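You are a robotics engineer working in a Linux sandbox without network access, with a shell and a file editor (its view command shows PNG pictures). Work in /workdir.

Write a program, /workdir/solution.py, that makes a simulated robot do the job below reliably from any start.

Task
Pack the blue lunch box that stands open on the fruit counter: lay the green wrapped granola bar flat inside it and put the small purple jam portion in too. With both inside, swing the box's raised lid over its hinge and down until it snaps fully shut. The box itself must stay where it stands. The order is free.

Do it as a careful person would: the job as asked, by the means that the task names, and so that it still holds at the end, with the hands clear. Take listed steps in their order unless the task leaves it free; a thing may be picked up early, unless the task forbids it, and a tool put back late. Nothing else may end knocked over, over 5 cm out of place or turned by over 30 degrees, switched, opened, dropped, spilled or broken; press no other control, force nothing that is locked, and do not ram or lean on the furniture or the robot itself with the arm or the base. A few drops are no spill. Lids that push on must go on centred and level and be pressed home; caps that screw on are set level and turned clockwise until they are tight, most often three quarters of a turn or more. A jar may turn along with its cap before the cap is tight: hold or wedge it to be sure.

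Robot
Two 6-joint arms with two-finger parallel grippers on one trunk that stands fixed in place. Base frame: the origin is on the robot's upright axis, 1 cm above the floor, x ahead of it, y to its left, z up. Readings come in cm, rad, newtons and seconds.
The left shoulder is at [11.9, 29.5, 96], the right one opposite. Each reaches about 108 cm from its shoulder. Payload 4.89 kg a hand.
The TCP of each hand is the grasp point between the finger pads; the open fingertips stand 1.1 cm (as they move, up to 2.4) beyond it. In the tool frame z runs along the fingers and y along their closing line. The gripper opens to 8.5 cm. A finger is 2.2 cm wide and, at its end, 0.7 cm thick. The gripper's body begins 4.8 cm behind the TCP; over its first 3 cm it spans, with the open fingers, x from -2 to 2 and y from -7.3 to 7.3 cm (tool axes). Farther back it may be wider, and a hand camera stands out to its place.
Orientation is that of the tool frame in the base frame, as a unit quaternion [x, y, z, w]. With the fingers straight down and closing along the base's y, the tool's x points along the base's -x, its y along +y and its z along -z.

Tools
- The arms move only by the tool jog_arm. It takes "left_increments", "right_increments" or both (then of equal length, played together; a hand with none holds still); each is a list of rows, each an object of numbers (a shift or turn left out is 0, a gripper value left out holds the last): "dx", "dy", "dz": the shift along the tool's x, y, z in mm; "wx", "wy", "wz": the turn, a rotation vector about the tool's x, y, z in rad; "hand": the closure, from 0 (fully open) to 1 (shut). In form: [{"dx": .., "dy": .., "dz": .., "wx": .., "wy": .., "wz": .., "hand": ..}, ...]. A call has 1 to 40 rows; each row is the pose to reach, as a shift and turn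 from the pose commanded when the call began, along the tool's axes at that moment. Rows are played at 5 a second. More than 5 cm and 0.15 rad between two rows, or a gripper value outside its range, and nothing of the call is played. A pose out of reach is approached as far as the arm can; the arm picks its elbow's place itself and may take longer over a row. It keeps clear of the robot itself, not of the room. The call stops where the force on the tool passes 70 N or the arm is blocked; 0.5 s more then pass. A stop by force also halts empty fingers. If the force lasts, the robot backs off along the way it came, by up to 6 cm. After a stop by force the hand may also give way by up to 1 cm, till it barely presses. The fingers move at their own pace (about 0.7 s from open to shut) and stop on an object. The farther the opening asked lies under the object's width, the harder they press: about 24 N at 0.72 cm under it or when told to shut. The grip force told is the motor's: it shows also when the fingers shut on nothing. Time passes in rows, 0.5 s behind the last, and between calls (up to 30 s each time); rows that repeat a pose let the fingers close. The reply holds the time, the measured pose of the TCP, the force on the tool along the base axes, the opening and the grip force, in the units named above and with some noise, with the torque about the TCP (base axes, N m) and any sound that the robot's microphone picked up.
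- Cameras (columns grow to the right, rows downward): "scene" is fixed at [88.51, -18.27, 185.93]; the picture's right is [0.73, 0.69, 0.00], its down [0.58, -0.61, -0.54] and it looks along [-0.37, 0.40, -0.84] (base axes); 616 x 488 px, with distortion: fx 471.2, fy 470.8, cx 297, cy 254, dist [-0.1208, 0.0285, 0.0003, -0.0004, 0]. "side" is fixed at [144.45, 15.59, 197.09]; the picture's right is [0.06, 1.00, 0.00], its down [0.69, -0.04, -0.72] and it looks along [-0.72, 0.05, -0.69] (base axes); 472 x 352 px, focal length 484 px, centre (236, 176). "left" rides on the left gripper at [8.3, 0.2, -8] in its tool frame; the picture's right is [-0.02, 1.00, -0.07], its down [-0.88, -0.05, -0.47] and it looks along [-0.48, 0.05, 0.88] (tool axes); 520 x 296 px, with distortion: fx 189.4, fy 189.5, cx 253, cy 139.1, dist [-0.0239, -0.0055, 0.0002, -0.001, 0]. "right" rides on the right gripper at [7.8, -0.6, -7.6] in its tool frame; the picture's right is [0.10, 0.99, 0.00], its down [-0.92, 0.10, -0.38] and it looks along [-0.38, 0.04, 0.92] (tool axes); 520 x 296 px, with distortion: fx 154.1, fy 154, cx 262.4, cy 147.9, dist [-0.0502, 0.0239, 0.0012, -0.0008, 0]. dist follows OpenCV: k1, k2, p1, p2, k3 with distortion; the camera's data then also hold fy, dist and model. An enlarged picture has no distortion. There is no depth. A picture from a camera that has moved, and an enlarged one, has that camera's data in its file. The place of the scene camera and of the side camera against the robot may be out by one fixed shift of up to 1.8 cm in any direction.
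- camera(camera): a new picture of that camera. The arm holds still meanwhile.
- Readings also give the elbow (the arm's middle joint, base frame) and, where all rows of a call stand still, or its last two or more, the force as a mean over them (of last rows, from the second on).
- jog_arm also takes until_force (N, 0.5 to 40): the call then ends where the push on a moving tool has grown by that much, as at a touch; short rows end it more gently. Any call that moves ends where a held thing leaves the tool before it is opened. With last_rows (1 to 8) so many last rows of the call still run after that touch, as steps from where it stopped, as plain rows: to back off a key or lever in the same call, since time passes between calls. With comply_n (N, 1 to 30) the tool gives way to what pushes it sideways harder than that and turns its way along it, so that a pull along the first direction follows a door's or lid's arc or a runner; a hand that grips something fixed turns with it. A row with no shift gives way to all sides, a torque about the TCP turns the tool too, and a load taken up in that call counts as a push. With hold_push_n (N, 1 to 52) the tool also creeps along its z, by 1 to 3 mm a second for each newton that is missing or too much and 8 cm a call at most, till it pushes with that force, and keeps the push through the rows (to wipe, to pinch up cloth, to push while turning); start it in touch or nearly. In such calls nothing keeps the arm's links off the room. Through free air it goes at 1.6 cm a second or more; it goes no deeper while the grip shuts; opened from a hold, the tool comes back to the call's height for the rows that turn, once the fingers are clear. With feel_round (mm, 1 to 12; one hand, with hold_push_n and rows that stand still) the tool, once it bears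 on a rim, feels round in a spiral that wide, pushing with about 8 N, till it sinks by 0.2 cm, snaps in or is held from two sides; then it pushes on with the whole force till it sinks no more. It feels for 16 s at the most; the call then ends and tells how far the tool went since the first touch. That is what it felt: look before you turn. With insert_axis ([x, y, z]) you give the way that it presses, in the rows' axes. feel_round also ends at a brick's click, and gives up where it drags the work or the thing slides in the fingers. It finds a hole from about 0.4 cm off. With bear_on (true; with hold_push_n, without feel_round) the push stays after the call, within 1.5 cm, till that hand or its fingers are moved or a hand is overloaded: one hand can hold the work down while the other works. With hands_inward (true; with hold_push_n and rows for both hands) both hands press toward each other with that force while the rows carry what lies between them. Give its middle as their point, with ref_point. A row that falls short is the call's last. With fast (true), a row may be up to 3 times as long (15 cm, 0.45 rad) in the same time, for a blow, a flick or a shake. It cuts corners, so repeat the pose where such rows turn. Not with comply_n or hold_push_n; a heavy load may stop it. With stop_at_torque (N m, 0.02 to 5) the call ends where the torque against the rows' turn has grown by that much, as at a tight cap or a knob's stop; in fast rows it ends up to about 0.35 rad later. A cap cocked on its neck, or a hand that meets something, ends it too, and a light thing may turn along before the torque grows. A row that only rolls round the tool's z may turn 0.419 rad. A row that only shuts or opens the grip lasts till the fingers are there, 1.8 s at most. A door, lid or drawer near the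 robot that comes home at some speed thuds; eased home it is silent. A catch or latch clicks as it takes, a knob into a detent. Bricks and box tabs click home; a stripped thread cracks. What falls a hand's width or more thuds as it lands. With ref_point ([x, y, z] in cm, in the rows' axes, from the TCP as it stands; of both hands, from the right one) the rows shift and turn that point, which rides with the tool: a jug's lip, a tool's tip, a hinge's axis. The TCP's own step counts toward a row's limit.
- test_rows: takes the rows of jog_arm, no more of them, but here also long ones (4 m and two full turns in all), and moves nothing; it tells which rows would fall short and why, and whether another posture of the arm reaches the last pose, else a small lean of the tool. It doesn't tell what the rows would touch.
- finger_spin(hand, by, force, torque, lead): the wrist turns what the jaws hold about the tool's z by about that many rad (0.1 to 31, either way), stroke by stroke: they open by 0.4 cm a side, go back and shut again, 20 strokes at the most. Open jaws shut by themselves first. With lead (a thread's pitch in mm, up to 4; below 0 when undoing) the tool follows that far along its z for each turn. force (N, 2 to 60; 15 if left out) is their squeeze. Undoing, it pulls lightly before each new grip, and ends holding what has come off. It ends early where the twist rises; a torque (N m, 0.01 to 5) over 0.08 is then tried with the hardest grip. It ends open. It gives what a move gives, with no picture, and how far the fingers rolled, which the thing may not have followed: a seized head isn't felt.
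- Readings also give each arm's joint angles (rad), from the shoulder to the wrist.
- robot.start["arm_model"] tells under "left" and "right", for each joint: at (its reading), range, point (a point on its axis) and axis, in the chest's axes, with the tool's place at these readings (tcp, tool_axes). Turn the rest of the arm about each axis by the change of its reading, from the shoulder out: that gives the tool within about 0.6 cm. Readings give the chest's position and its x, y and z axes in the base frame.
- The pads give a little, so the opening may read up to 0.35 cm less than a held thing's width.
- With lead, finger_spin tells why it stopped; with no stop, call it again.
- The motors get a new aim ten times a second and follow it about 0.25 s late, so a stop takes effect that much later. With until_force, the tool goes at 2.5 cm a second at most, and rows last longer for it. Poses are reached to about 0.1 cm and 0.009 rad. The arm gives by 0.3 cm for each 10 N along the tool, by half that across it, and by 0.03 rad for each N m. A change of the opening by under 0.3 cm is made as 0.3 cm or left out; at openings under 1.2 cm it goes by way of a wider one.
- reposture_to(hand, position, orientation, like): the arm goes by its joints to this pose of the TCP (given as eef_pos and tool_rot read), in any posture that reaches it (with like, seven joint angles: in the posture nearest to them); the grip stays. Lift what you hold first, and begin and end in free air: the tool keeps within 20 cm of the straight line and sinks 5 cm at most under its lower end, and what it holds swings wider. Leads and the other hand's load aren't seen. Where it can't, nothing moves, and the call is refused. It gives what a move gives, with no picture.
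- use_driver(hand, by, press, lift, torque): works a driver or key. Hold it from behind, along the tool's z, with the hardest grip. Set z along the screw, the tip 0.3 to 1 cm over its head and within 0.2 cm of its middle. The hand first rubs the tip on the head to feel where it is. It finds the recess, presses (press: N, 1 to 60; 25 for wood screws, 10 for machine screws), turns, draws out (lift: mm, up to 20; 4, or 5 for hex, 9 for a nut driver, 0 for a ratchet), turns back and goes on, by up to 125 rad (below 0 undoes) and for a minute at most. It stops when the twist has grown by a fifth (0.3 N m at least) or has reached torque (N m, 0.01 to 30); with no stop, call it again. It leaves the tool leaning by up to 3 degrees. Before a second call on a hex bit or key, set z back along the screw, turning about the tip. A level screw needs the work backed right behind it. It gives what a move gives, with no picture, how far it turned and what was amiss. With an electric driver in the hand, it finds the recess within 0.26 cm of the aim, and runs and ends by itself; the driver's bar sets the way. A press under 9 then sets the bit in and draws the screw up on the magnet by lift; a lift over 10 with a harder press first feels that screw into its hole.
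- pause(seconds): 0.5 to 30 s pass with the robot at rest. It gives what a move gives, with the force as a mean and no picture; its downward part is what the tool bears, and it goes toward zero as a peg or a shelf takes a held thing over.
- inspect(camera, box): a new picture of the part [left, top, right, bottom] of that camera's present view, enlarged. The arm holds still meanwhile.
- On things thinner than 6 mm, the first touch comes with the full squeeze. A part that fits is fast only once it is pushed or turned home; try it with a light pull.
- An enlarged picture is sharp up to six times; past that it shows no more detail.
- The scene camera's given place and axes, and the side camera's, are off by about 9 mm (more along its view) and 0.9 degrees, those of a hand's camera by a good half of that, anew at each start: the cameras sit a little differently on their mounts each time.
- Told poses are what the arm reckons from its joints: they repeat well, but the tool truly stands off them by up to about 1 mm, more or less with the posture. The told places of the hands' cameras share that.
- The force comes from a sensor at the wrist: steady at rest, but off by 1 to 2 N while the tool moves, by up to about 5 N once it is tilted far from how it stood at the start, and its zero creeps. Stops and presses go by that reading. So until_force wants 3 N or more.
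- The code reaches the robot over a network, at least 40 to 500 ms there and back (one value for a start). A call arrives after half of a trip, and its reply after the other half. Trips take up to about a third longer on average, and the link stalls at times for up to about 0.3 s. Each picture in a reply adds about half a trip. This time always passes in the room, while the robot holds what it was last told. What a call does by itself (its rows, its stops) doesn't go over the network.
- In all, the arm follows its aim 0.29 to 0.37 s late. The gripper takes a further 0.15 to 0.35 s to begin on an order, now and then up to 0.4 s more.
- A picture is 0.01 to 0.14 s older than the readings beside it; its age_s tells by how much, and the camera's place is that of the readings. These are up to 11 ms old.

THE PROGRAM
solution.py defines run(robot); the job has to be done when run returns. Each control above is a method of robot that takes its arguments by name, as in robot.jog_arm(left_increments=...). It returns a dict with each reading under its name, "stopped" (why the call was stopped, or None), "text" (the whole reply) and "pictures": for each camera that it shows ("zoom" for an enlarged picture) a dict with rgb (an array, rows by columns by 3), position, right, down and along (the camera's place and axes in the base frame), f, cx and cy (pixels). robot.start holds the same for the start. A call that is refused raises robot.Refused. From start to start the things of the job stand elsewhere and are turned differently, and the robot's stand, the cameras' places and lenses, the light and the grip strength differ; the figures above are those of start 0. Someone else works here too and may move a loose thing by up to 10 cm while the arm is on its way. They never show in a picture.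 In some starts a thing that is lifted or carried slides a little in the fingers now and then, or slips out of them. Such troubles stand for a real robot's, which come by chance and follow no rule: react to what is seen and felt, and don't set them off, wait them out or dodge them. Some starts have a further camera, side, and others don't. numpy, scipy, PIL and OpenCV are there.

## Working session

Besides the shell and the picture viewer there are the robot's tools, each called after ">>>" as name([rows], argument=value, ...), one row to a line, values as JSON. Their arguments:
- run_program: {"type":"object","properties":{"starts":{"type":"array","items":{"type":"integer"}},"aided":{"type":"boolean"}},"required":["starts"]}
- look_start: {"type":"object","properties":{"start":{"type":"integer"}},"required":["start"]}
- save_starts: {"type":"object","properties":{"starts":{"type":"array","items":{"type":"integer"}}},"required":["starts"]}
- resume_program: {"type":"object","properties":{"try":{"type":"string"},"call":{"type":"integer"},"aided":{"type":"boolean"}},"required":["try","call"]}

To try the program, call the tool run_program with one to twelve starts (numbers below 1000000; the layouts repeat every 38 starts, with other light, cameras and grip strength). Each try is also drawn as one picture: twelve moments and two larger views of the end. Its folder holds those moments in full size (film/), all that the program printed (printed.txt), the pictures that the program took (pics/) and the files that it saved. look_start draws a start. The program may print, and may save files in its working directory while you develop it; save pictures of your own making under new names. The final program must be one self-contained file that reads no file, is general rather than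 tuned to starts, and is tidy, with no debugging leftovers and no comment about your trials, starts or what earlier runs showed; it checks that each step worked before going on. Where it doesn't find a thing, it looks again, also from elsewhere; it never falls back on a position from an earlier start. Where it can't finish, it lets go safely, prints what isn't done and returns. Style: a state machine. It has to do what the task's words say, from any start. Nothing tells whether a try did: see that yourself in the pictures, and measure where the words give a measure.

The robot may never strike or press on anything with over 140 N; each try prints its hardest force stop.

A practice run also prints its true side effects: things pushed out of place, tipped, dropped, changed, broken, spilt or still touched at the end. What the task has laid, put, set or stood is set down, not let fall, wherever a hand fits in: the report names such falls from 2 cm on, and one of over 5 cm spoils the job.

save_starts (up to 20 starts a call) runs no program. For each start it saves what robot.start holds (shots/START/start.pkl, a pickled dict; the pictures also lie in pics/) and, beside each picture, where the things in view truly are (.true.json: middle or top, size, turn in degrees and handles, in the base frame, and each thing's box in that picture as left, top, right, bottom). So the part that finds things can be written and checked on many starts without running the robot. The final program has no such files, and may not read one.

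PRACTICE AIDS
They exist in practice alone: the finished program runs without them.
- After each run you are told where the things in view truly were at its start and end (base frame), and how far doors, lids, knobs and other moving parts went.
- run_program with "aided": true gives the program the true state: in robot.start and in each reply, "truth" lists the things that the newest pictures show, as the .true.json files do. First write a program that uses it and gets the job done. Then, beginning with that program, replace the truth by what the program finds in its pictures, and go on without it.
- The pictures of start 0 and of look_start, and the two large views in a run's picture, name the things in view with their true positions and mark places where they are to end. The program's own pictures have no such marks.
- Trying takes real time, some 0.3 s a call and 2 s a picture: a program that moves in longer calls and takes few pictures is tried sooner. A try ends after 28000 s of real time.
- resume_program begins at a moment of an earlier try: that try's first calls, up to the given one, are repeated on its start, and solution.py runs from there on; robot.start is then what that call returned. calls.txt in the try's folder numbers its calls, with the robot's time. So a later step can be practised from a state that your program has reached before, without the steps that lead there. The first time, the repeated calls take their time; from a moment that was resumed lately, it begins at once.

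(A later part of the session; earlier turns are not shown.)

```bash
cd /workdir; cat src/3_arm.py src/4_plan.py
```

```text
# -------------------------------------------------------------------------------------- arms

def tip_length(opening):
    """How far the fingertips stand beyond the TCP; their linkage swings on an arc."""
    return np.sqrt(5.75 ** 2 - (opening / 2 - 0.57) ** 2) - 3.33


def finger_balls(opening):
    """Balls (x, y, z, radius) that fill the fingers, in the tool's frame."""
    y, z = opening / 2, tip_length(opening)
    quarter = np.array([[0.7, y + 0.4, z - 0.4, 0.42], [0.7, y + 0.45, z - 1.3, 0.47],
                        [0.4, y + 0.75, z - 2.2, 0.75], [0.4, y + 0.75, z - 3.3, 0.75],
                        [0.7, y + 1.7, z - 5.2, 1.4], [0.6, y / 2 + 4.0, z / 2 - 6.4, 1.3],
                        [0.3, 5.6, -6.4 - 0.28 * opening, 1.5]])
    return np.concatenate([quarter * [i, j, 1, 1] for i in (1, -1) for j in (1, -1)])


class Arm:
    """One arm: its readings, kinematics, camera and moves.

    Routes are laid out in six coordinates: the TCP, the level part of the tool's z, and the
    wrist's roll. Straight lines in these never cross the stop of the last joint.
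    """

    def __init__(self, link, name):
        self.link, self.name = link, name
        start = link.robot.start
        model = start["arm_model"][name]
        joints = np.array(model["point"]) + start["chest position"]
        across = np.array(model["axis"][1])
        self.base = joints[0]
        self.wrist_aside, self.forearm_aside = (joints[[5, 4]] - self.base) @ across
        self.upper_arm = norm(np.cross(joints[3] - joints[1], across))
        self.forearm = norm(np.cross(joints[4] - joints[3], across))
        self.wrist_length = abs((joints[6] - joints[4]) @ model["axis"][5])
        self.hand_length = abs(np.subtract(model["tcp"], model["point"][5]) @ model["axis"][6])
        self.roll_limit = np.abs(model["range"][6]).min() - 0.12
        self.lens = start["pictures"][name]
        self.mount = np.linalg.inv(self.tool) @ View(self.lens).told
        self.mount_error = np.eye(4)
        self.rest = shift([36, np.clip(self.base[1], -30, 40), self.base[2] + 28])
        self.rest = self.rest @ pointing_down(0.0)
        self.load = None  # the held item, with its pose in the tool's frame

    @property
    def tool(self):
        axes = Rotation.from_quat(self.link.readings[f"{self.name}_tool_rot"]).as_matrix()
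        return pose_from(self.link.readings[f"{self.name}_eef_pos"], *axes.T)

    @property
    def opening(self):
        return self.link.readings[f"{self.name}_grip_width"]

    @property
    def squeeze(self):
        return self.link.readings[f"{self.name}_grasp_force"]

    @property
    def lost_load(self):
        return self.load is not None and self.squeeze < 2

    def _wrist(self, position, along):
        """The wrist's point, the normal of the arm's plane and the wrist's middle axis."""
        wrist = position - along * self.hand_length
        x, y, _ = np.moveaxis(wrist - self.base, -1, 0)
        pan = np.arctan2(y, x) - np.arcsin(np.clip(self.wrist_aside / np.hypot(x, y), -1, 1))
        across = np.stack([-np.sin(pan), np.cos(pan), np.zeros_like(pan)], -1)
        return wrist, across, unit(np.cross(along, across))

    def to_coords(self, tools):
        facing, along = -tools[..., :3, 0], tools[..., :3, 2]
        _, _, ahead = self._wrist(origin(tools), along)
        roll = np.arctan2((facing * np.cross(along, ahead)).sum(-1), (facing * ahead).sum(-1))
        return np.concatenate([origin(tools), along[..., :2], roll[..., None]], -1)

    def to_tools(self, coords):
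        position, lean, roll = coords[..., :3], coords[..., 3:5], coords[..., 5:]
        drop = np.sqrt(np.maximum(1 - norm(lean) ** 2, 0.05))
        along = unit(np.concatenate([lean, -drop[..., None]], -1))
        _, _, ahead = self._wrist(position, along)
        facing = ahead * np.cos(roll) + np.cross(along, ahead) * np.sin(roll)
        return pose_from(position, -facing, np.cross(facing, along), along)

    def way_length(self, start, tools):
        ends = np.broadcast_arrays(self.to_coords(start), self.to_coords(tools))
        return leg_lengths(np.stack(ends, -2))[..., 0]

    def posture(self, tools):
        """For poses of the tool: the cost of reaching them, and points along wrist and forearm."""
        wrist, across, ahead = self._wrist(origin(tools), tools[..., :3, 2])
        knuckle = wrist - ahead * self.wrist_length
        end = knuckle + across * (self.forearm_aside - self.wrist_aside)
        span = end - self.base - across * self.forearm_aside
        length = norm(span)
        back = (self.forearm ** 2 - self.upper_arm ** 2 + length ** 2) / (2 * length)
        rise = np.sqrt(np.maximum(self.forearm ** 2 - back ** 2, 0))
        forearm = np.cross(unit(span), across) * rise[..., None] - unit(span) * back[..., None]
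        points = [wrist, (wrist + knuckle) / 2, knuckle, (knuckle + end) / 2]
        points += [knuckle - 3.8 * ahead, end + 3.8 * unit(end - knuckle)]  # the joints' caps
        points += [end + share * forearm for share in np.linspace(0, 0.5, 5)]
        spare = self.upper_arm + self.forearm - length
        roll = np.abs(self.to_coords(tools)[..., 5])
        excess = np.maximum(0.8 - spare, roll - self.roll_limit)
        cost = 0.5 * np.clip(1 - spare / 4, 0, 1) ** 2 + IMPOSSIBLE * (excess > 0) * (1 + excess)
        return cost, np.stack(points, -2)

    def hand_balls(self, opening, load=None):
        """Balls that fill the hand, its camera and its load, in the tool's frame."""
        camera = origin(self.mount @ self.mount_error @ shift(-1.2 * Z))
        body = [[0, 0, -9, 3.6], [0, 0, -12.5, 4.1], [0, 0, -16.5, 4.2], [0, 0, -20.5, 4.2],
                [-4.3, 0, -12.3, 2.1], [5.4, 0, -11.2, 1.3], [*camera, 2.2]]
        balls = np.r_[finger_balls(opening), body]
        if load:
            held = load.balls()
            balls = np.r_[balls, np.c_[to_world(load.pose, held[:, :3]), held[:, 3]]]
        return balls

    def look(self):
        """A picture by the hand's camera, with about the same field whatever its lens."""
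        extent = np.array(self.lens["rgb"].shape[1::-1])
        centre = np.array([self.lens["cx"], self.lens["cy"]])
        half = extent / 2 * self.lens["f"] / 200
        window = np.r_[np.maximum(centre - half, 0), np.minimum(centre + half, extent)]
        picture = self.link.picture(self.name, window)
        balls = finger_balls(self.opening)
        return View(picture, self, np.c_[to_world(self.tool, balls[:, :3]), balls[:, 3]])

    def follow(self, tools, step, opening=None, **options):
        """Move through the poses, by step cm a row. Returns why it stopped early, or None."""
        corners = self.to_coords(np.array([self.tool, *tools]))
        path = self.to_tools(resample(corners[None], 400)[0])
        effort = np.maximum(norm(np.diff(origin(path), axis=0)) / step,
                            angle_between(path[1:], path[:-1]) / min(0.13, 0.06 * step + 0.02))
        effort = np.r_[0, np.cumsum(effort)]
        rows = np.arange(int(effort[-1]) + 3)
        pace = np.minimum(np.minimum(rows + 1, len(rows) - rows) / 3, 1)
        index = np.searchsorted(effort, effort[-1] * np.cumsum(pace) / pace.sum())
        path = path[np.r_[index[:-1], -1, -1]]
        for first in range(0, len(path), 40):
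            moves = np.linalg.inv(self.tool) @ path[first:first + 40]
            stopped = self._jog(moves, opening, **options)
            if stopped:
                return stopped
        if step > 1.5 and self.misses(tools[-1]) > 0.15:
            self._jog(np.eye(4)[None])  # a fast move has to settle before the pose is read
        return None

    def misses(self, goal):
        return norm(origin(self.tool) - origin(goal)) + 10 * angle_between(self.tool, goal)

    def rise(self, height, step=1.2, until_force=None):
        return self.follow([shift(height * Z) @ self.tool], step, until_force=until_force)

    def set_opening(self, opening):
        self._jog(np.tile(np.eye(4), (4, 1, 1)), opening)

    def _jog(self, moves, opening=None, **options):
        numbers = np.c_[10 * origin(moves), Rotation.from_matrix(moves[:, :3, :3]).as_rotvec()]
        rows = [dict(zip(("dx", "dy", "dz", "wx", "wy", "wz"), row)) for row in numbers.tolist()]
        if opening is not None:
            rows[0]["hand"] = float(np.clip(1 - opening / OPEN, 0, 1))
        options = {name: value for name, value in options.items() if value}
        return self.link.call("jog_arm", **{f"{self.name}_increments": rows}, **options)["stopped"]


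class Link:
    """The line to the robot; it keeps the newest readings and counts the clicks heard."""

    def __init__(self, robot):
        self.robot, self.readings, self.clicks = robot, dict(robot.start), 0

    def call(self, control, **arguments):
        try:
            reply = getattr(self.robot, control)(**arguments)
        except self.robot.Refused as refusal:
            raise Setback(f"{control} was refused: {refusal}") from refusal
        self.readings.update(reply)
        self.clicks += any(line.startswith("heard") and "click" in line
                           for line in reply["text"].splitlines())
        return reply

    def picture(self, camera, window):
        reply = self.call("inspect", camera=camera, box=[int(side) for side in window])
        return reply["pictures"]["zoom"]

    def fixed_views(self):
        pictures = self.robot.start["pictures"]
        return [View(self.picture(camera, [0, 0, *pictures[camera]["rgb"].shape[1::-1]]))
                for camera in ("scene", "side") if camera in pictures]


def leg_lengths(corners):
    """The lengths of the legs of routes, with turns counted as the way that the hand sweeps."""
    return norm(np.diff(corners, axis=-2) * [1, 1, 1, 20, 20, 8]) + 1e-6


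def resample(routes, count):
    """Evenly spaced points along each of the routes, which are given by their corners."""
    lengths = leg_lengths(routes)
    marks = np.linspace(0, 1, count) * lengths.sum(1, keepdims=True)
    starts = np.cumsum(lengths, 1) - lengths
    shares = np.clip((marks[:, :, None] - starts[:, None]) / lengths[:, None], 0, 1)
    return routes[:, :1] + shares @ np.diff(routes, axis=1)


# ---------------------------------------------------------------------------------- planning

def lean_cost(tools):
    return 6 * (1 + tools[..., 2, 2])


def fingertips_at(point):
    """Poses of the tool in which the lowest edge of the shut fingers is at the point."""
    yaw, lean = grid(YAWS, LEANS)
    tips = point + np.outer(FINGER_HALF * np.abs(np.sin(lean)), Z)
    return shift(tips) @ pointing_down(yaw, lean) @ shift(-tip_length(0.0) * Z)


@dataclass(eq=False)
class Grip:
    """A way to take an item: by which arm, how wide, and the item's pose in the tool's frame."""
    arm: Arm
    opening: float
    hold: np.ndarray
    tool: np.ndarray


def holds_for(item):
    """Poses that the item may have in the hand, each with a cost."""
    ways = [(lean, 0.0, 0.0) for lean in LEANS]
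    if not item.is_round:
        ways += [(lean, along, 0.0) for lean in LEANS for along in (-3.6, -2.0, 2.0, 3.6)]
        ways += [(lean, 0.0, bank) for lean in LEANS[:3] for bank in (-0.13, 0.13)]
    for lean, along, bank in ways:
        _, width, height = item.size
        tip_z = 0.15 - height / 2 + FINGER_HALF * abs(np.sin(lean)) + abs(bank) * width / 2
        contact_z = 0.3 * height if item.is_round else 0.0
        back = tip_length(width) - (contact_z - tip_z) / np.cos(lean)
        tool = (shift([along, 0, contact_z]) @ turn(X, bank) @ pointing_down(0.0, lean)
                @ shift(-back * Z))
        yield np.linalg.inv(tool), lean_cost(tool) + 0.3 * along ** 2 + 25 * abs(bank)


def same_poses(poses, any_way_round):
    """For each pose of an item, those in which it looks the same."""
    return poses[..., None, :, :] @ turn(Z, YAWS if any_way_round else YAWS[::12])


def level_across(item):
    """The item's pose as the closing fingers will leave it: with its y level."""
    if item.any_way_round:
        return shift(origin(item.pose))
    along = unit(item.pose[:3, 2] * [1, 1, 0]) if item.is_round else item.pose[:3, 0]
    across = unit(np.cross(Z, along))
    return pose_from(origin(item.pose), along, across, np.cross(along, across))


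def cheapest(choices):
    """The cost, arm and option of the best of all; each choice is (costs, arm, options)."""
    costs, arm, options = min(choices, key=lambda choice: choice[0].min())
    return costs.min(), arm, options[costs.argmin()]


class World:
    """What is known of the scene, and the choices that follow from it."""

    def __init__(self, arms, room, box):
        self.arms, self.room, self.box = arms, room, box
        self.items = {item.name: item for item in (BAR, JAM)}
        self.bad_tools = []
        self.random = np.random.default_rng(0)
        room.cut(box.rim_distance(room.cells) < 2.5)
        room.cut(box.distance(room.cells + 14 * Z) < 9, height=8)

    def note(self, item):
        """Take in where an item was seen; one that lies nearly level is taken to rest."""
        support = self.support(item)
        if item.tilt < 0.2 and abs(item.foot - support) < 0.7:
            item = item.resting(support)
        self.items[item.name] = item
        self.room.cut(item.distance(self.room.cells) < 1.5)
        return item

    def forget(self, item):
        self.items[item.name] = replace(item, pose=None)

    def support(self, item):
        inside = self.box.rim_distance(origin(item.pose)) < 0
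        return self.box.floor if inside else self.room.level

    def is_packed(self, item):
        if item.pose is None:
            return False
        hull = item.hulls()[0]
        inward, heights = -self.box.rim_distance(hull), hull[:, 2] - self.box.floor
        if inward.min() < -0.1:
            return False
        if item.is_round:
            return (heights < np.where(inward > 0.5, 5.8, 3.8)).all()  # under the lid's dome
        return item.tilt < 0.1 and item.foot < self.box.floor + 0.5

    def things(self, but=None):
        return [self.box] + [item for item in self.items.values()
                             if item.pose is not None and not (but and item.name == but.name)]

    def risk(self, arm, tools, opening, things, load=None, margin=0.9):
        """The cost of each pose of the tool, by reach and by nearness to everything around."""
        cost, links = arm.posture(tools)
        balls = arm.hand_balls(opening, load)
        centres, radii = to_world(tools, balls[:, :3]), balls[:, 3]
        bulky = radii > 1
        for thing in things:
            cost = cost + crowding(thing.distance(centres) - radii, margin + bulky).sum(-1)
            cost = cost + 3 * crowding(thing.distance(links) - LINK_RADIUS, 2.0).sum(-1)
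        headroom = centres[..., bulky, 2] - radii[bulky] - self.room.level
        cost = cost + crowding(headroom, 1.5).sum(-1)
        cost = cost + 2 * crowding(self.room.distance(centres) - radii, 2.0 + bulky).max(-1)
        cost = cost + 2 * crowding(self.room.distance(links) - LINK_RADIUS, 3.0).max(-1)
        other = next(other for other in self.arms if other is not arm)
        apart = norm((centres - origin(other.rest))[..., :2]) - radii - 11
        return cost + crowding(apart, 4.0).max(-1)

    def visit_risk(self, arm, tools, opening, things, load=None):
        """The cost of coming straight down to each pose, and of having failed there before."""
        cost = sum(weight * self.risk(arm, shift(height * Z) @ tools, opening, things, load)
                   for height, weight in ((0, 1.0), (HOVER / 2, 0.5), (HOVER, 1.0)))
        for bad in self.bad_tools:
            near = norm(origin(tools) - origin(bad)) < 1.5
            cost = cost + 4 * (near & (angle_between(tools, bad) < 0.15))
        return cost

    def clashes(self, arm, tools, opening, things):
        """For each pose of the tool, whether the hand would meet or straddle one of the things."""
        between = grid([-0.7, 0.7], np.linspace(-0.5, 0.5, 9) * opening,
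                       [tip_length(opening) - 0.9], [0.25])
        balls = np.r_[arm.hand_balls(opening), np.stack(between, -1)]
        centres = to_world(tools, balls[:, :3])
        return np.any([(thing.distance(centres + height * Z) < balls[:, 3] + 0.1).any(-1)
                       for thing in things for height in (0, 0.5, 2, 4)], 0)

    def route(self, arm, goal, opening):
        """Poses that lead to the goal, and the worst risk on the way.

        A load is kept low and well over the counter, so that little happens if it falls.
        """
        ends = arm.to_coords(np.array([arm.tool, goal]))
        things = self.things(but=arm.load)

        def judge(vias):
            routes = np.stack(np.broadcast_arrays(ends[0], vias[:, 0], vias[:, 1], ends[1]), 1)
            tools = arm.to_tools(resample(routes, 36))
            risk = self.risk(arm, tools, opening, things, arm.load, margin=1.5)
            toll = 0.01 + risk
            if arm.load:
                held = origin(tools @ arm.load.pose)
                height = held[..., 2] - arm.load.size[2] / 2 - self.box.floor
                toll += np.interp(height, [3, 6, 13, 20, 40], [0, 0.03, 0.18, 0.55, 0.9])
                toll += np.interp(self.room.depth(held), [-30, 0, 4, 14], [0.9, 0.65, 0.12, 0])
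            tips = tools[..., 2, 3] - self.room.level - tip_length(opening)
            toll += crowding(tips - 1, 2.0)
            length = leg_lengths(routes).sum(1)
            worst = risk.max(1)
            return toll.mean(1) * length + worst + 12 * worst ** 2, worst

        best = ends[0] + np.outer([1 / 3, 2 / 3], ends[1] - ends[0])
        span = leg_lengths(ends)[0]
        _, worst = judge(best[None])
        if worst[0] > 0.02 or (arm.load and span > 10):
            spread = np.array([9, 9, 7, 0.12, 0.12, 0.6]) * np.clip(span / 30, 0.3, 1.2)
            elite = np.array([vias + [-back, 0, up, 0, 0, 0] for vias in (best, ends)
                              for back, up in ((0, 0), (0, 6), (-15, 3), (0, 20), (12, 22),
                                               (20, 5))])
            for shrink in 0.72 ** np.arange(8):
                noise = self.random.normal(size=(96, 2, 6)) + self.random.normal(size=(96, 1, 6))
                vias = np.r_[elite, np.tile(elite, (8, 1, 1)) + 0.7 * noise * spread * shrink]
                cost, worst = judge(vias)
                order = np.argsort(cost)[:12]
                elite, worst = vias[order], worst[order]
            best = elite[0]
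        return arm.to_tools(resample(np.array([[ends[0], *best, ends[1]]]), 100)[0]), worst[0]

    def viewpoint(self, target, distance, earlier=()):
        """An arm and a pose of it from which its camera sees the target, apart from earlier."""
        yaw, lean, right, down = grid(YAWS[::2], [-0.25, 0, 0.25, 0.5], [-0.3, 0, 0.3],
                                      [-0.25, 0.05])
        sight = unit(np.c_[right, down, np.ones_like(down)]) * distance
        around = target + np.array([[0, 0, 0], [2.5, 0, 0], [-2.5, 0, 0], [0, 2.5, 0],
                                    [0, -2.5, 0]])
        choices = []
        for arm in self.arms:
            tools = shift(target) @ pointing_down(yaw, lean) @ shift(-to_world(arm.mount, sight))
            eyes = origin(tools @ arm.mount)
            cost = self.risk(arm, tools, OPEN, self.things(), margin=2.0)
            cost += 2 * (1 - unit(eyes - target)[:, 2])
            lines = around + np.multiply.outer(np.linspace(0.1, 1, 24), eyes[:, None] - around)
            cost += (self.box.distance(lines).min(0) < 0.4).sum(-1)
            cost += 0.012 * arm.way_length(arm.tool, tools)
            for view in earlier:
                cost += 0.6 * np.maximum(0.4 * distance - norm(eyes - origin(view.pose)), 0)
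            choices.append((cost, arm, tools))
        cost, arm, tool = cheapest(choices)
        return (arm, tool) if cost < 15 else None

    def box_places(self, item):
        """Poses for the item on the box's floor, with costs; the bar leaves room for the jam."""
        half = self.box.FLOOR_HALF * self.box.scale
        play = np.maximum(half - item.size[:2] / 2, 0.1)
        x, y, yaw = grid(np.linspace(-play[0], play[0], 21 if item.is_round else 7),
                         np.linspace(-play[1], play[1], 15),
                         [0.0] if item.is_round else np.radians(np.arange(-18, 19, 6)))
        middles = np.c_[x, y, np.full_like(x, Box.FLOOR_Z + item.size[2] / 2)]
        poses = self.box.pose @ shift(middles) @ turn(Z, yaw)
        balls = item.balls()
        fingers = finger_balls(item.size[1] + RELEASE_PLAY)
        fingers[:, :3] = to_local(next(holds_for(item))[0], fingers[:, :3])

        def tightness(poses, balls):
            return sum(crowding(thing.distance(to_world(poses, balls[:, :3])) - balls[:, 3], 1.5)
                       for thing in self.things(but=item)).max(-1)

        cost = 2 * tightness(poses, balls)
        jam = self.items[JAM.name]
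        if not item.is_round and not self.is_packed(jam):
            radius = jam.size[0] / 2
            spots = grid(np.linspace(-1, 1, 9) * (half[0] - radius - 1.7),
                         np.linspace(-half[1], half[1], 45), [Box.FLOOR_Z + 0.8])
            spots = to_world(self.box.pose, np.stack(spots, -1))
            walls = self.box.distance(spots)
            spare = [np.minimum(walls, replace(item, pose=pose).distance(spots)).max() - radius
                     for pose in poses]
            cost += 6 * crowding(np.array(spare), 1.2)
        rank = cost + 2 * tightness(same_poses(poses, item.is_round), fingers).min(-1)
        best = np.argsort(rank + self.random.uniform(0, 0.03, len(rank)))
        best = best[:14 if item.is_round else 48]
        return poses[best], cost[best]

    def relay_places(self, item, arm, hold):
        """Poses on the open counter from which this arm can take the item so, with costs."""
        spots = self.room.spots(np.arange(9.0, 28, 3), 3.0) + item.size[2] / 2 * Z
        free = np.min([thing.distance(spots) for thing in [self.room, *self.things(but=item)]], 0)
        cost = 4 * crowding(free - item.size[0] / 2, 6.0) + crowding(self.room.depth(spots), 16.0)
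        reach = np.max([norm(spots - each.base) for each in self.arms], 0)
        best = np.argsort(cost + 0.03 * reach)[:14]
        yaws = YAWS[:1] if item.is_round else YAWS[:12:2]
        poses = (shift(spots[best])[:, None] @ turn(Z, yaws)).reshape(-1, 4, 4)
        tools = same_poses(poses, item.is_round) @ np.linalg.inv(hold)
        taking = self.visit_risk(arm, tools, item.size[1] + GRIP_PLAY, self.things(but=item))
        return poses, np.repeat(cost[best], len(yaws)) + taking.min(-1)

    def best_place(self, arm, load, places, start=None):
        """The cost and the tool's pose of the best of the places for a held item."""
        poses, costs = places
        tools = same_poses(poses, load.is_round) @ np.linalg.inv(load.pose)
        cost = costs[:, None] + self.visit_risk(arm, tools, load.size[1] + RELEASE_PLAY,
                                                self.things(but=load), load)
        if start is not None:
            cost += 0.1 * np.sqrt(arm.way_length(start, tools))
        best = np.unravel_index(cost.argmin(), cost.shape)
        return cost[best], tools[best]

    def plan_transfer(self, item, may_relay):
        """A grip for the item and the places to take it to: in the box, or else on the way.

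        Returns (None, None) if the fingers fit around it nowhere.
        """
        things = self.things(but=item)
        cramped = min(thing.distance(origin(item.pose)) for thing in things) < item.size[1] / 2 + 3
        opening = item.size[1] + (RELEASE_PLAY if cramped else GRIP_PLAY)
        places = self.box_places(item)
        grips, endings = [], []
        for arm, (hold, awkward) in itertools.product(self.arms, holds_for(item)):
            tools = same_poses(level_across(item), item.any_way_round) @ np.linalg.inv(hold)
            cost = awkward + self.visit_risk(arm, tools, opening, things)
            cost += IMPOSSIBLE * self.clashes(arm, tools, opening, things)
            cost += 0.08 * np.abs(arm.to_coords(tools)[:, 5])
            grips.append((cost.min(), Grip(arm, opening, hold, tools[cost.argmin()])))
            endings.append((self.best_place(arm, replace(item, pose=hold), places)[0], awkward))
        taking, (placing, awkward) = np.array([cost for cost, _ in grips]), np.array(endings).T
        if taking.min() >= IMPOSSIBLE:
            return None, None
        total = taking + placing
        last = np.argmin(placing + awkward)
        detour = placing[last] + awkward[last] + 1.5
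        if may_relay and total.min() > taking.min() + detour:
            stops = self.relay_places(item, grips[last][1].arm, grips[last][1].hold)
            relay = np.full(len(grips), np.inf)
            for i in np.argsort(taking)[:6]:
                load = replace(item, pose=grips[i][1].hold)
                relay[i] = taking[i] + detour + self.best_place(grips[i][1].arm, load, stops)[0]
            if relay.min() < total.min():
                total, places = relay, stops
        if total.min() >= IMPOSSIBLE:
            raise Failure(f"the {item.name} can't be brought to the box within the arms' reach")
        return grips[total.argmin()][1], places

    def plan_drag(self, item):
        """An arm, the pose in which its shut fingers bear on the item, and the way to draw it."""
        things, balls = self.things(but=item), item.balls()
        yaw, length = grid(YAWS, [2.0, 3.0, 4.0])
        ways = turn(Z, yaw)[:, :3, 0] * length[:, None]
        track = shift(np.multiply.outer([0.5, 1], ways)) @ item.resting(self.support(item)).pose
        gaps = np.min([thing.distance(to_world(track, balls[:, :3])) - balls[:, 3]
                       for thing in [self.room, *things]], 0)
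        toll = crowding(gaps, 2.0).sum((0, 2)) + 0.3 * length
        way = ways[np.argmin(toll + 5 * crowding(self.room.depth(origin(track[1])), 8.0))]
        spots = grid([0.0] if item.is_round else [-2.5, 0, 2.5], [-0.6, 0, 0.6], [0.0])
        spots = to_world(level_across(item), np.stack(spots, -1)) + item.size[2] / 2 * Z
        tools = np.concatenate([fingertips_at(spot) for spot in spots])
        off_middle = np.repeat(norm(spots - origin(item.pose)), len(tools) // len(spots))
        cost, arm, tool = cheapest(
            (lean_cost(tools) + 0.3 * off_middle
             + sum(self.visit_risk(arm, poses, 0.0, things)
                   + IMPOSSIBLE * self.clashes(arm, poses, 0.0, things)
                   for poses in (tools, shift(way / 2) @ tools, shift(way) @ tools)), arm, tools)
            for arm in self.arms)
        if cost >= IMPOSSIBLE:
            raise Failure(f"the fingers can't get at the {item.name}")
        return arm, tool, way

    def plan_swing(self):
        """An arm and poses in which its shut fingers get behind the lid and sweep it over.

        They come in over the lid's top edge or around one of its ends.
        """
        box = self.box
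        along, back = box.pose[:3, 0], box.pose[:3, 1]
        stages = [replace(box, lid=angle) for angle in np.linspace(box.lid, 0.22, 10)]
        tips = [stage.push_point + back * FINGER_HALF * np.sin(stage.lid) for stage in stages]
        behind = tips[0] + 3.5 * (back * np.sin(box.lid) + Z * max(np.cos(box.lid), 0))
        yaw, lean, aside, around = grid(YAWS, LEANS, [0.0, -6.0, 6.0], [False, True])
        hands = pointing_down(yaw, lean) @ shift(-tip_length(0.0) * Z)
        paths = shift(np.array([behind, behind] + tips)[:, None] + np.outer(aside, along)) @ hands
        paths[0] = shift(np.where(around[:, None], 1.5 * np.outer(aside, along), 7 * Z)) @ paths[0]
        lids = [box, box] + [replace(stage, lid=stage.lid - 0.21) for stage in stages]
        choices = []
        for arm in self.arms:
            rolls = arm.to_coords(paths)[..., 5]
            cost = lean_cost(hands) + 0.15 * np.abs(aside) + IMPOSSIBLE * (around & (aside == 0))
            cost += 3 * np.maximum(hands[:, :3, 2] @ back, 0)
            cost += 0.1 * np.abs(rolls[0] - arm.to_coords(arm.tool)[5])
            cost += IMPOSSIBLE * (np.ptp(rolls, axis=0) > np.pi)
            cost += sum(self.risk(arm, tools, 0.0, [lid]) for lid, tools in zip(lids, paths))
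            choices.append((cost, arm, paths.swapaxes(0, 1)))
        cost, arm, path = cheapest(choices)
        if cost >= IMPOSSIBLE:
            raise Failure("the back of the lid is out of reach")
        return arm, path

    def plan_press(self):
        """An arm and the pose in which its shut fingers touch the shut lid near the catch."""
        tools = fingertips_at(replace(self.box, lid=0.0).push_point)
        cost, arm, tool = cheapest((3 * lean_cost(tools) + self.visit_risk(arm, tools, 0.0, [])
                                    + 0.012 * arm.way_length(arm.tool, tools), arm, tools)
                                   for arm in self.arms)
        if cost >= IMPOSSIBLE:
            raise Failure("the top of the lid is out of reach")
        return arm, tool
```

```bash
cd /workdir; cat src/5_machine.py; cat devhook.py; cat off3.py
```

```text
# ----------------------------------------------------------------------------- state machine

# Where the hands look from at first: x, y, height over the shoulders, yaw and lean (degrees).
SURVEY = {"right": [(41, -40, 30, -5, 22), (46, -20, 30, -25, 20), (58, -10, 26, -60, 15),
                    (64, -5, 24, 0, 5), (58, -8, 24, 60, 10)],
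          "left": [(46, 50, 30, 0, 20), (62, 42, 25, 10, 5), (66, 48, 25, -60, 10),
                   (64, 20, 25, 0, 5), (60, 10, 25, 60, 15)]}

# How far a fit may change a thing; see varied() of Box and Item.
BOX_FREE = np.array([5, 5, 0.5, 0.1, 0.3])
BOX_MOVED = np.array([5, 5, 0.5, 0.001, 0.1])
ITEM_LYING = np.array([5, 5, 0.01, 0.001, 0.001, 0.6, 0.1])
ITEM_FREE = np.array([5, 5, 1.5, 0.2, 0.3, 0.6, 0.03])
ITEM_HELD = np.array([2, 0.1, 0.4, 0.02, 0.15, 0.03, 0.005])

MOST_STEPS, MOST_SETBACKS, MOST_GRIPS, MOST_RELAYS = 120, 12, 10, 3


class State(Enum):
    SURVEY = auto()
    CHOOSE = auto()
    LOCATE = auto()
    APPROACH = auto()
    DRAG_CLEAR = auto()
    GRIP = auto()
    CARRY = auto()
    SET_DOWN = auto()
    SWING_LID = auto()
    CHECK_LID = auto()
    PRESS_LID = auto()
    DONE = auto()


class Packer:
    """Each state is a method of the same name that does its step and returns the next state."""

    def __init__(self, robot):
        self.link = Link(robot)
        self.arms = [Arm(self.link, name) for name in SURVEY]
        self.world = None
        self.name = BAR.name
        self.grasp = self.places = None
        self.seat = None      # the held item's pose in the hand, as the camera last saw it
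        self.doubted = None   # where the item should have shown between the fingers, but didn't
        self.grips = dict.fromkeys((BAR.name, JAM.name), 0)
        self.relays = dict(self.grips)
        self.setbacks = self.setbacks_at_grip = 0
        self.lid_moved = self.lid_shut = False

    @property
    def item(self):
        return self.world.items[self.name]

    def run(self):
        state = State.SURVEY
        try:
            for _ in range(MOST_STEPS):
                if state is State.DONE:
                    break
                try:
                    state = getattr(self, state.name.lower())()
                except Setback as setback:
                    state = self.recover(setback)
        except Failure as failure:
            print(f"Stopping: {failure}.")
        self.withdraw()
        self.report()

    # States

    def survey(self):
        """Calibrate, map the counter and find the things."""
        views = []
        for arm in self.arms[::-1]:
            self.move(arm, [arm.rest], opening=OPEN)
        for arm in self.arms:
            for x, y, height, yaw, lean in SURVEY[arm.name]:
                place = shift([x, y, arm.base[2] + height + 2 * (self.setbacks % 3)])
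                self.move(arm, [place @ pointing_down(*np.radians([yaw, lean]))])
                views.append(arm.look())
            self.move(arm, [arm.rest])
        level = calibrate(views, self.arms, self.arms[0].base[2] + np.arange(-9, 4, 1.5))
        room = Room(views, level)
        box = spot_box(views, level)
        box, share = fit(box, views, BOX_FREE) if box else (None, 0.0)
        if share < 0.45:
            raise Setback("the lunch box wasn't found")
        self.world = World(self.arms, room, box)
        for item in (BAR, JAM):
            item = spot_item(item, views, room)
            if item:
                self.world.note(fit(item, views, ITEM_LYING)[0])
        return State.CHOOSE

    def choose(self):
        """Go on with the first item that isn't packed, or else with the lid."""
        for self.name, item in self.world.items.items():
            if not self.world.is_packed(item):
                if self.world.box.lid < 1.2:
                    raise Failure("the lid is down before the box is packed")
                return State.LOCATE if item.pose is None else State.APPROACH
        return State.SWING_LID

    def locate(self):
        """Find the item anew and see from two sides how it lies."""
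        item, world = self.item, self.world
        world.forget(item)
        tried = []
        for target in self.search_points(item):
            views = self.look_at(target, earlier=tried)
            tried += views
            guess = self.spot(item, views)
            if not guess:
                continue
            for _ in range(1 if norm(origin(guess.pose) - target) < 5 else 2):
                views += self.look_at(origin(guess.pose), earlier=views)
            self.check_box(views)
            if self.measure(item, views):
                for other in world.things(but=item)[1:]:
                    if world.is_packed(other) and world.is_packed(self.item):
                        self.measure(other, views)
                return State.CHOOSE
        raise Failure(f"the {item.name} is nowhere to be seen on the counter")

    def approach(self):
        """Bring the open fingers over the item and make sure that it is still there."""
        item, world = self.item, self.world
        self.grasp, self.places = world.plan_transfer(item, self.relays[self.name] < MOST_RELAYS)
        if not self.grasp:
            return State.DRAG_CLEAR
        arm = self.grasp.arm
        self.travel(arm, shift(HOVER * Z) @ self.grasp.tool, self.grasp.opening)
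        view = arm.look()
        seen, share = fit(item, [view], ITEM_LYING)
        moved = norm(origin(seen.pose) - origin(item.pose))
        if share < 0.7 or moved > 1.2 or abs(seen.size[0] / item.size[0] - 1) > 0.12:
            guess = self.spot(item, [view]) or item
            if self.doubted is not None and norm(self.doubted - origin(guess.pose)) < 2:
                return State.GRIP
            self.doubted, world.items[self.name] = origin(item.pose), guess
            return State.LOCATE
        change = level_across(world.note(seen)) @ np.linalg.inv(level_across(item))
        if angle_between(change, np.eye(4)) > 0.1 or moved > 0.5:
            return State.APPROACH
        self.grasp.tool = change @ self.grasp.tool
        return State.GRIP

    def drag_clear(self):
        """Bear lightly on the item and draw it to where the fingers fit around it."""
        item = self.item
        self.count_attempt()
        arm, tool, way = self.world.plan_drag(item)
        arm.set_opening(0.0)
        self.travel(arm, shift(HOVER * Z) @ tool)
        if self.come_down(arm, tool, beyond=1.0, leeway=1.5):
            arm.follow([shift(way) @ arm.tool], 0.15, hold_push_n=TOUCH)
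            item.pose = shift(way) @ item.pose
        arm.rise(HOVER)
        return State.LOCATE

    def grip(self):
        """Come down around the item till the fingertips touch, close gently and lift."""
        item, grasp, arm, box = self.item, self.grasp, self.grasp.arm, self.world.box
        self.count_attempt()
        rests = abs(item.foot - self.world.support(item)) < 0.05
        if self.come_down(arm, grasp.tool, beyond=1.3 if rests else 0.4):
            arm.rise(tip_length(item.size[1]) - tip_length(grasp.opening) + 0.17)
        asked = item.size[1] - (0.75 if item.is_round else 0.5)
        for tighter in (0.0, 0.3, 0.6, 0.9):
            arm.set_opening(asked - tighter)
            if arm.squeeze > 7:
                break
        if arm.squeeze > 3:
            self.take_up(arm, replace(item, pose=grasp.tool @ grasp.hold))
            near_box = box.rim_distance(item.hulls()[0]).min() < 3
            arm.rise(box.entry_height + box.FLOOR_Z if near_box else 3.0, step=0.8)
        return State.CARRY if self.still_holds(arm) else State.LOCATE

    def carry(self):
        """Take the item up to the box, and see there how it sits in the fingers."""
        arm, box = self.grasp.arm, self.world.box
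        self.travel(arm, shift(box.entry_height * Z) @ self.target(arm), halt_at_box=True)
        if not self.still_holds(arm):
            return State.LOCATE
        view = arm.look()
        seat = None if self.seat is None else self.see_load(arm, view)
        if seat is not None:
            arm.load.pose, self.seat = seat @ np.linalg.inv(self.seat) @ arm.load.pose, seat
        if not self.check_box([view]):
            self.places = self.world.box_places(arm.load)
        return State.SET_DOWN

    def set_down(self):
        """Bring the item over its place, lower it till it touches, let go and come up."""
        arm, box = self.grasp.arm, self.world.box
        target = self.target(arm)
        on_counter = box.rim_distance(origin(target @ arm.load.pose)) > 0
        self.travel(arm, shift(box.entry_height * Z) @ target)
        if self.still_holds(arm):
            self.come_down(arm, target, beyond=1.5, leeway=3.5 if on_counter else 1.1)
            self.release(arm)
            self.relays[self.name] += on_counter
        return State.LOCATE

    def swing_lid(self):
        """Push the lid over from behind and follow it down."""
        arm, path = self.world.plan_swing()
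        arm.set_opening(0.0)
        self.travel(arm, path[0])
        self.lid_moved, self.link.clicks = True, 0
        if arm.follow(path[1:], 0.5, until_force=12):
            arm.follow([shift(2 * (Z + self.world.box.pose[:3, 1])) @ arm.tool], 1.0)
        else:
            self.world.box = replace(self.world.box, lid=0.05)
            arm.rise(3.0)
        return State.CHECK_LID

    def check_lid(self):
        """See whether the lid lies on the box."""
        box = self.world.box
        target = origin(box.pose) + 9 * Z
        views = self.look_at(target, distance=24.0)
        views += self.look_at(target, distance=24.0, earlier=views)
        fits = [fit(replace(box, lid=lid), views, BOX_MOVED) for lid in (0.05, 0.6, 1.2, 1.8)]
        box, share = max(fits, key=lambda result: result[1] + 0.05 * (result[0].lid < 0.3))
        if share < 0.4:
            raise Setback("the lid's position doesn't show")
        self.world.box = box
        return State.PRESS_LID if box.lid < 0.3 else State.SWING_LID

    def press_lid(self):
        """Press harder and harder till the catch takes, and feel that the lid stays down."""
        arm, tool = self.world.plan_press()
        self.travel(arm, shift(HOVER * Z) @ tool, 0.0)
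        ajar = self.lower(arm, tool, beyond=1.0)
        if ajar is None:
            arm.rise(HOVER)
            raise Setback("the fingers didn't meet the lid")
        for force in (16, 28, 40, 40):
            arm.rise(-1.0 - 0.075 * force, step=0.12, until_force=force)
            self.move(arm, [shift(1.5 * Z) @ tool], step=0.6)
            gap = self.lower(arm, tool, beyond=1.0)
            if gap is not None and gap < 0.4 and (self.link.clicks or gap < ajar - 0.25):
                self.lid_shut = True
                break
        arm.rise(HOVER)
        if not self.lid_shut:
            raise Failure("the lid's catch doesn't take")
        return State.DONE

    # Looking

    def look_at(self, target, distance=21.0, earlier=()):
        """A list with one new view of the target, or with none if no hand gets a sight of it."""
        for scale in (1.0, 1.5, 2.0):
            choice = self.world.viewpoint(target, distance * scale, earlier)
            if choice:
                self.travel(*choice, OPEN)
                return [choice[0].look()]
        return []

    def search_points(self, item):
        """Where to look for an item, the likeliest places first."""
        room, box = self.world.room, self.world.box
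        if item.pose is not None:
            yield from [origin(item.resting(self.world.support(item)).pose)] * 3
        for arm in self.arms:
            self.park(arm)
        guess = spot_item(item, self.link.fixed_views(), room)
        if guess:
            yield origin(guess.pose)
        around = to_world(box.pose, np.array([[0, 0, 1], [0, 13, 1], [0, -12, 1], [15, 0, 1],
                                              [-15, 0, 1]]))
        yield from filter(room.on_counter, np.r_[around, room.spots([10.0, 27.0], 20.0) + Z])

    def spot(self, item, views):
        """A guess at the item, whichever side of it is up."""
        return spot_item(item, views, self.world.room) or self.spot_white_side(item, views)

    def spot_white_side(self, item, views):
        if not item.is_round:
            return None
        return (spot_in_box(item, views, self.world.box)
                or spot_upturned(item, views, self.world.room))

    def measure(self, item, views):
        """Fit an item to close views and note it; forget it if it doesn't fit."""
        room = self.world.room
        guesses = [item] if item.pose is not None else []
        guess = spot_item(item, views, room)
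        if guess:
            tilts = [(0, -0.4), (0, 0.4), (0, -1.1), (0, 1.1), (-1.1, 0), (1.1, 0)]
            guesses += [guess] + [guess.varied(np.array([0, 0, 1.5, *tilt, 0, 0]))
                                  for tilt in tilts]
        fits = [fit(guess, views, ITEM_FREE) for guess in guesses]
        seen, share = max(fits, key=lambda result: result[1] - 0.1 * result[0].tilt,
                          default=(item, 0.0))
        if share < 0.6 or not -1 < seen.foot - room.level < 8:
            seen = self.spot_white_side(item, views)
        if seen:
            self.world.note(seen)
        else:
            self.world.forget(item)
        return bool(seen)

    def see_load(self, arm, view):
        """The held item's pose in the tool's frame as the camera sees it, or None."""
        offsets = np.array([0, -1, 1, -2, 2]) * arm.load.size[0] / 6
        fits = [fit(replace(arm.load, pose=arm.tool @ arm.load.pose @ shift(offset * X)), [view],
                    ITEM_HELD) for offset in offsets]
        seen, share = fits[np.argmax([share for _, share in fits] - 0.015 * np.abs(offsets))]
        return np.linalg.inv(arm.tool) @ seen.pose if share > 0.6 else None

    def check_box(self, views):
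        """Tell whether the box stands as it did; if not, take in where it is now."""
        world = self.world
        if sum(len(view.outline(world.box)) for view in views) < 50:
            return True
        if fit(world.box, views, 0.01 * BOX_MOVED)[1] > 0.4:
            return True
        guesses = [world.box, replace(world.box, lid=0.05),
                   spot_box(views + self.link.fixed_views(), world.room.level)]
        box, share = max((fit(replace(guess, scale=world.box.scale), views, BOX_MOVED)
                          for guess in guesses if guess), key=lambda result: result[1])
        if share < 0.7:
            return True
        for item in world.things()[1:]:
            if world.is_packed(item):
                item.pose = box.pose @ np.linalg.inv(world.box.pose) @ item.pose
        world.box = box
        return False

    # Moving

    def move(self, arm, tools, step=4.0, opening=None, until_force=None):
        """A move through free air; where it meets something, the hand backs off."""
        start = origin(arm.tool)
        stopped = arm.follow(tools, step, opening, until_force=until_force)
        if arm.lost_load:
            return
        if stopped or arm.misses(tools[-1]) > 1.8:
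            back = start - origin(arm.tool)
            arm.follow([shift(unit(back) * min(norm(back), 2.0) + Z) @ arm.tool], 1.0,
                       until_force=15)
            raise Setback(f"the {arm.name} arm didn't get through ({stopped or 'fell short'})")

    def travel(self, arm, goal, opening=None, halt_at_box=False):
        """Go to a pose around what is in the way, by feel where the way is narrow."""
        for other in self.arms:
            if other is not arm and goal is not arm.rest:
                self.park(other)
        tools, risk = self.world.route(arm, goal, max(arm.opening, opening or 0.0))
        if halt_at_box:
            ends = to_world(tools @ arm.load.pose, arm.load.balls()[:, :3])
            clear = np.cumprod(self.world.box.rim_distance(ends).min(-1) > 2.5)
            tools = tools[:max(clear.sum(), 1)]
        step = 2.0 if arm.load or risk > 0.3 else 3.5
        self.move(arm, tools, step, opening, until_force=10 if risk > 1.5 else None)

    def park(self, arm):
        if norm(origin(arm.tool) - origin(arm.rest)) > 3:
            self.travel(arm, arm.rest)

    def lower(self, arm, goal, beyond):
        """Go down on the goal till a touch. Returns how far above the goal it came, or None."""
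        height = arm.tool[2, 3] - goal[2, 3]
        stopped = None
        if height > 2:
            stopped = arm.follow([shift(height * Z) @ goal, shift(Z) @ goal], 0.5,
                                 until_force=TOUCH + 1)
        stopped = stopped or arm.follow([shift(-beyond * Z) @ goal], 0.15, until_force=TOUCH)
        return arm.tool[2, 3] - goal[2, 3] if stopped else None

    def come_down(self, arm, goal, beyond, leeway=0.6):
        """Lower the hand and tell whether it touched; too early a touch is a setback."""
        height = arm.tool[2, 3] - goal[2, 3]
        early = self.lower(arm, goal, beyond)
        if early is not None and early > leeway and not arm.lost_load:
            self.world.bad_tools.append(goal)
            arm.rise(height - early)
            raise Setback(f"the {arm.name} hand met something on its way down")
        return early is not None

    def take_up(self, arm, item):
        """Note how the item sits in the fingers that have just closed on it."""
        arm.load = replace(item, pose=np.linalg.inv(arm.tool) @ item.pose)
        self.seat, self.setbacks_at_grip = None, self.setbacks
        if self.item.on_its_side:  # its model is upright, so it has to hang lower
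            sag = 0.42 * (item.size[1] - item.size[2])
            arm.load.pose = arm.load.pose @ shift(-sag * Z)
            return
        self.seat = self.see_load(arm, arm.look())
        if self.seat is not None and norm(origin(self.seat) - origin(arm.load.pose)) > 0.8:
            arm.load.pose = self.seat

    def target(self, arm):
        """The tool's pose for setting down what it holds.

        What won't go into the box as it is held goes back on the counter, for a new grip.
        """
        world, load = self.world, arm.load
        cost, tool = world.best_place(arm, load, self.places, arm.tool)
        if cost >= IMPOSSIBLE or self.setbacks >= self.setbacks_at_grip + 2:
            self.places = world.relay_places(load, arm, load.pose)
            cost, tool = world.best_place(arm, load, self.places, arm.tool)
        if cost >= IMPOSSIBLE:
            self.let_go(arm)
            raise Setback(f"the {self.name} can't be placed as it is held")
        return tool

    def still_holds(self, arm):
        """Tell whether the load is there; if it isn't, the hand comes clear."""
        if arm.load and not arm.lost_load:
            return True
        self.release(arm)
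        return False

    def release(self, arm):
        """Open the fingers a little and bring them up over what they held."""
        if arm.lost_load:
            print(f"The {arm.load.name} slipped from the fingers.")
        if arm.load:
            left = replace(arm.load, pose=arm.tool @ arm.load.pose)
            self.world.items[left.name] = left.resting(self.world.support(left))
            arm.load = None
        arm.set_opening(self.item.size[1] + RELEASE_PLAY)
        tips = origin(arm.tool @ shift(tip_length(arm.opening) * Z))[2]
        if tips < self.world.box.floor + HOVER:
            arm.rise(self.world.box.floor + HOVER + 0.3 - tips)

    def let_go(self, arm):
        """Set the load down on whatever is under it."""
        arm.rise(self.world.room.level - arm.tool[2, 3], step=0.3, until_force=TOUCH)
        self.release(arm)

    # Trouble and the end

    def count_attempt(self):
        self.doubted = None
        self.grips[self.name] += 1
        if self.grips[self.name] > MOST_GRIPS:
            raise Failure(f"the fingers get no lasting hold of the {self.name}")

    def recover(self, setback):
        """The state to go on from after a setback."""
        self.setbacks += 1
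        if self.setbacks > (MOST_SETBACKS if self.world else 2):
            raise Failure(str(setback))
        print(f"Trying again: {setback}.")
        if not self.world:
            return State.SURVEY
        if self.lid_moved:
            return State.CHECK_LID
        return State.CARRY if any(arm.load for arm in self.arms) else State.LOCATE

    def withdraw(self):
        """Leave nothing in the fingers and take both hands clear."""
        for arm in self.arms * 2 if self.world else []:
            try:
                if arm.load:
                    self.let_go(arm)
                self.park(arm)
            except Setback as setback:
                print(f"While withdrawing: {setback}.")

    def report(self):
        missing = [f"the {item.name} isn't in the box" for item in (BAR, JAM)
                   if not (self.world and self.world.is_packed(self.world.items[item.name]))]
        missing += [] if self.lid_shut else ["the lid isn't shut"]
        print(f"Not done: {'; '.join(missing)}." if missing else
              "Done: the bar and the jam are in the box, and its lid is snapped shut.")


def run(robot):
    Packer(robot).run()


# ---- development hook ----
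import pickle as _pk, time as _time, traceback as _tb
class _Spy:
    def __init__(s, r):
        s.r=r; s.start=r.start; s.Refused=r.Refused; s.log=[('start',{},r.start)]; s.T={}; s._t(r.start); s.last=r.start
    def _t(s,rep):
        for t in rep.get('truth') or []:
            s.T.setdefault(t['name'],{}).update({k:v for k,v in t.items() if not (k=='size' and t['name']=='lunch box' and 'top' not in t)})
    def __getattr__(s,n):
        def f(**kw):
            rep=getattr(s.r,n)(**kw); s.log.append((n,kw,rep)); s._t(rep); s.last={**s.last,**rep}
            ex=[l for l in rep['text'].split('\n') if n=='jog_arm' and not l.startswith(('left','right','chest','clock','truth')) and 'changed by as much' not in l]
            if ex: _P('   call',len(s.log)-1,[e[:200] for e in ex])
            return rep
        return f
_LOG=[]
def _P(*a): _LOG.append(' '.join(str(x) for x in a))
def _d(t):
    if t.pose is None: return 'None'
    if isinstance(t,Box): return 'box %s yaw %.1f k %.3f lid %.1f'%(origin(t.pose).round(2),np.degrees(heading(t.pose)),t.scale,np.degrees(t.lid))
    return '%s %s yaw %.1f tilt %.1f size %s'%(t.name[:3],origin(t.pose).round(2),np.degrees(heading(t.pose)),np.degrees(t.tilt),t.size[:2].round(2))
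def _tool(a,T): return '%s %s lean %.0f roll %.0f'%(a.name,origin(T).round(1),np.degrees(np.arccos(min(1,-T[2,2]))),np.degrees(a.to_coords(T)[5]))
def run(robot):
    global fit
    spy=_Spy(robot); fit0=fit
    def fit(thing,views,fr):
        r=fit0(thing,views,fr); t=spy.T.get('lunch box' if isinstance(thing,Box) else thing.name)
        _P('   fit',len(views),_d(r[0]),'share %.2f'%r[1],*(['| true',t.get('top',t.get('centre')),t['yaw'],t['size'][:2],t.get('tilt')] if t else [])); return r
    def wrap(cls,n,post):
        f=getattr(cls,n)
        def g(*a,**k):
            r=f(*a,**k); post(r,*a,**k); return r
        setattr(cls,n,g)
    for st in State:
        if st is State.DONE: continue
        def mk(n):
            f=getattr(Packer,n)
            def g(self):
                _P('%s t=%.0f call %d cpu %.0f'%(n.upper(),spy.last['clock'],len(spy.log)-1,_time.process_time()))
                try: return f(self)
                except (Setback,Failure) as e: _P('   !!',repr(e)); raise
            setattr(Packer,n,g)
        mk(st.name.lower())
    wrap(World,'route',lambda r,w,a,g,o:_P('   route',_tool(a,g),'via',origin(r[0][33]).round(),origin(r[0][66]).round(),*(['top %.1f'%((r[0]@a.load.pose)[:,2,3].max()-a.load.size[2]/2-w.box.floor)] if a.load else []),'risk %.2f'%r[1]))
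    wrap(Packer,'lower',lambda r,p,a,g,beyond:_P('   lower',None if r is None else round(r,2),'w',a.opening,'sq',a.squeeze))
    wrap(Arm,'set_opening',lambda r,a,o:_P('   open %.2f ->'%o,a.opening,a.squeeze))
    def _fol(r,a,tools,*k,**kw):
        e=norm(origin(a.tool)-origin(tools[-1])); ang=angle_between(a.tool,tools[-1])
        if not r and (e>0.25 or ang>0.02): _P('   SHORT %.2f %.3f'%(e,ang),_tool(a,a.tool),'for',_tool(a,tools[-1]),spy.last[a.name+'_joint angles'])
    wrap(Arm,'follow',_fol)
    cd=Packer.come_down
    def _cd(p,a,*k,**kw):
        if a.load and 'truth' in spy.start:
            a.look(); t=spy.T[a.load.name]; _P('   !! over %.2f rim %.2f'%(t['foot_top_z'][0]-spy.T['lunch box']['top'][2],4.3*p.world.box.scale-.4))
        return cd(p,a,*k,**kw)
    Packer.come_down=_cd
    p=Packer(spy)
    if '_tamper' in globals(): _tamper(p,spy)
    try: p.run()
    except Exception: _P(_tb.format_exc()); print(_tb.format_exc()[-600:])
    print(' '.join(l.split()[0][:3] for l in _LOG if l[:1].isupper()))
    if '_OFFLINE' not in globals():
        open('log.txt','w').write('\n'.join(_LOG)+'\n'); _pk.dump(spy.log,open('log.pkl','wb'))
    return p
import os;os.environ['OMP_NUM_THREADS']='1';os.environ['OPENBLAS_NUM_THREADS']='1'
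import sys,time,pickle
from core import *
from multiprocessing import Pool
W=pickle.load(open('worlds38.pkl','rb'))
def put(a,T):
    a.link.readings[a.name+'_eef_pos']=origin(T);a.link.readings[a.name+'_tool_rot']=Rotation.from_matrix(T[:3,:3]).as_quat()
def one(s):
    w=W[s];out=[];tot=0
    for a in w.arms: put(a,a.rest)
    for n in list(w.items):
        for k in range(4):
            it=w.items[n];g,pl=w.plan_transfer(it,k<3);a=g.arm
            c0=w.visit_risk(a,g.tool,g.opening,w.things(but=it))
            put(a,shift(3*Z)@g.tool);a.load=replace(it,pose=g.hold)
            c,T=w.best_place(a,a.load,pl,g.tool);r,risk=w.route(a,shift(w.box.entry_height*Z)@T,it.size[1])
            h=origin(r@g.hold);dl=np.r_[0,norm(np.diff(h,axis=0))];off=dl[w.room.depth(h)<2].sum();top=h[:,2].max()-w.box.floor-.8
            fine=w.risk(a,r,it.size[1],w.things(but=it),a.load,1.5).max()
            it=w.note(replace(it,pose=T@g.hold));a.load=None;put(a,a.rest);tot+=off
            if off>0 or top>8 or fine>.6 or c0>2.5 or c>3: out.append('%s%s off%.0f top%.0f r%.1f c%.1f/%.1f'%(n[0],a.name[0],off,top,fine,c0,c))
            else: out.append(n[0]+a.name[0])
            if w.is_packed(it): break
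    return s,out,tot
if __name__=='__main__':
    with Pool() as p: res=p.map(one,sorted(W))
    print(' | '.join('%d: %s'%(s,', '.join(o)) for s,o,_ in res)); print(sum(t for *_,t in res))
```

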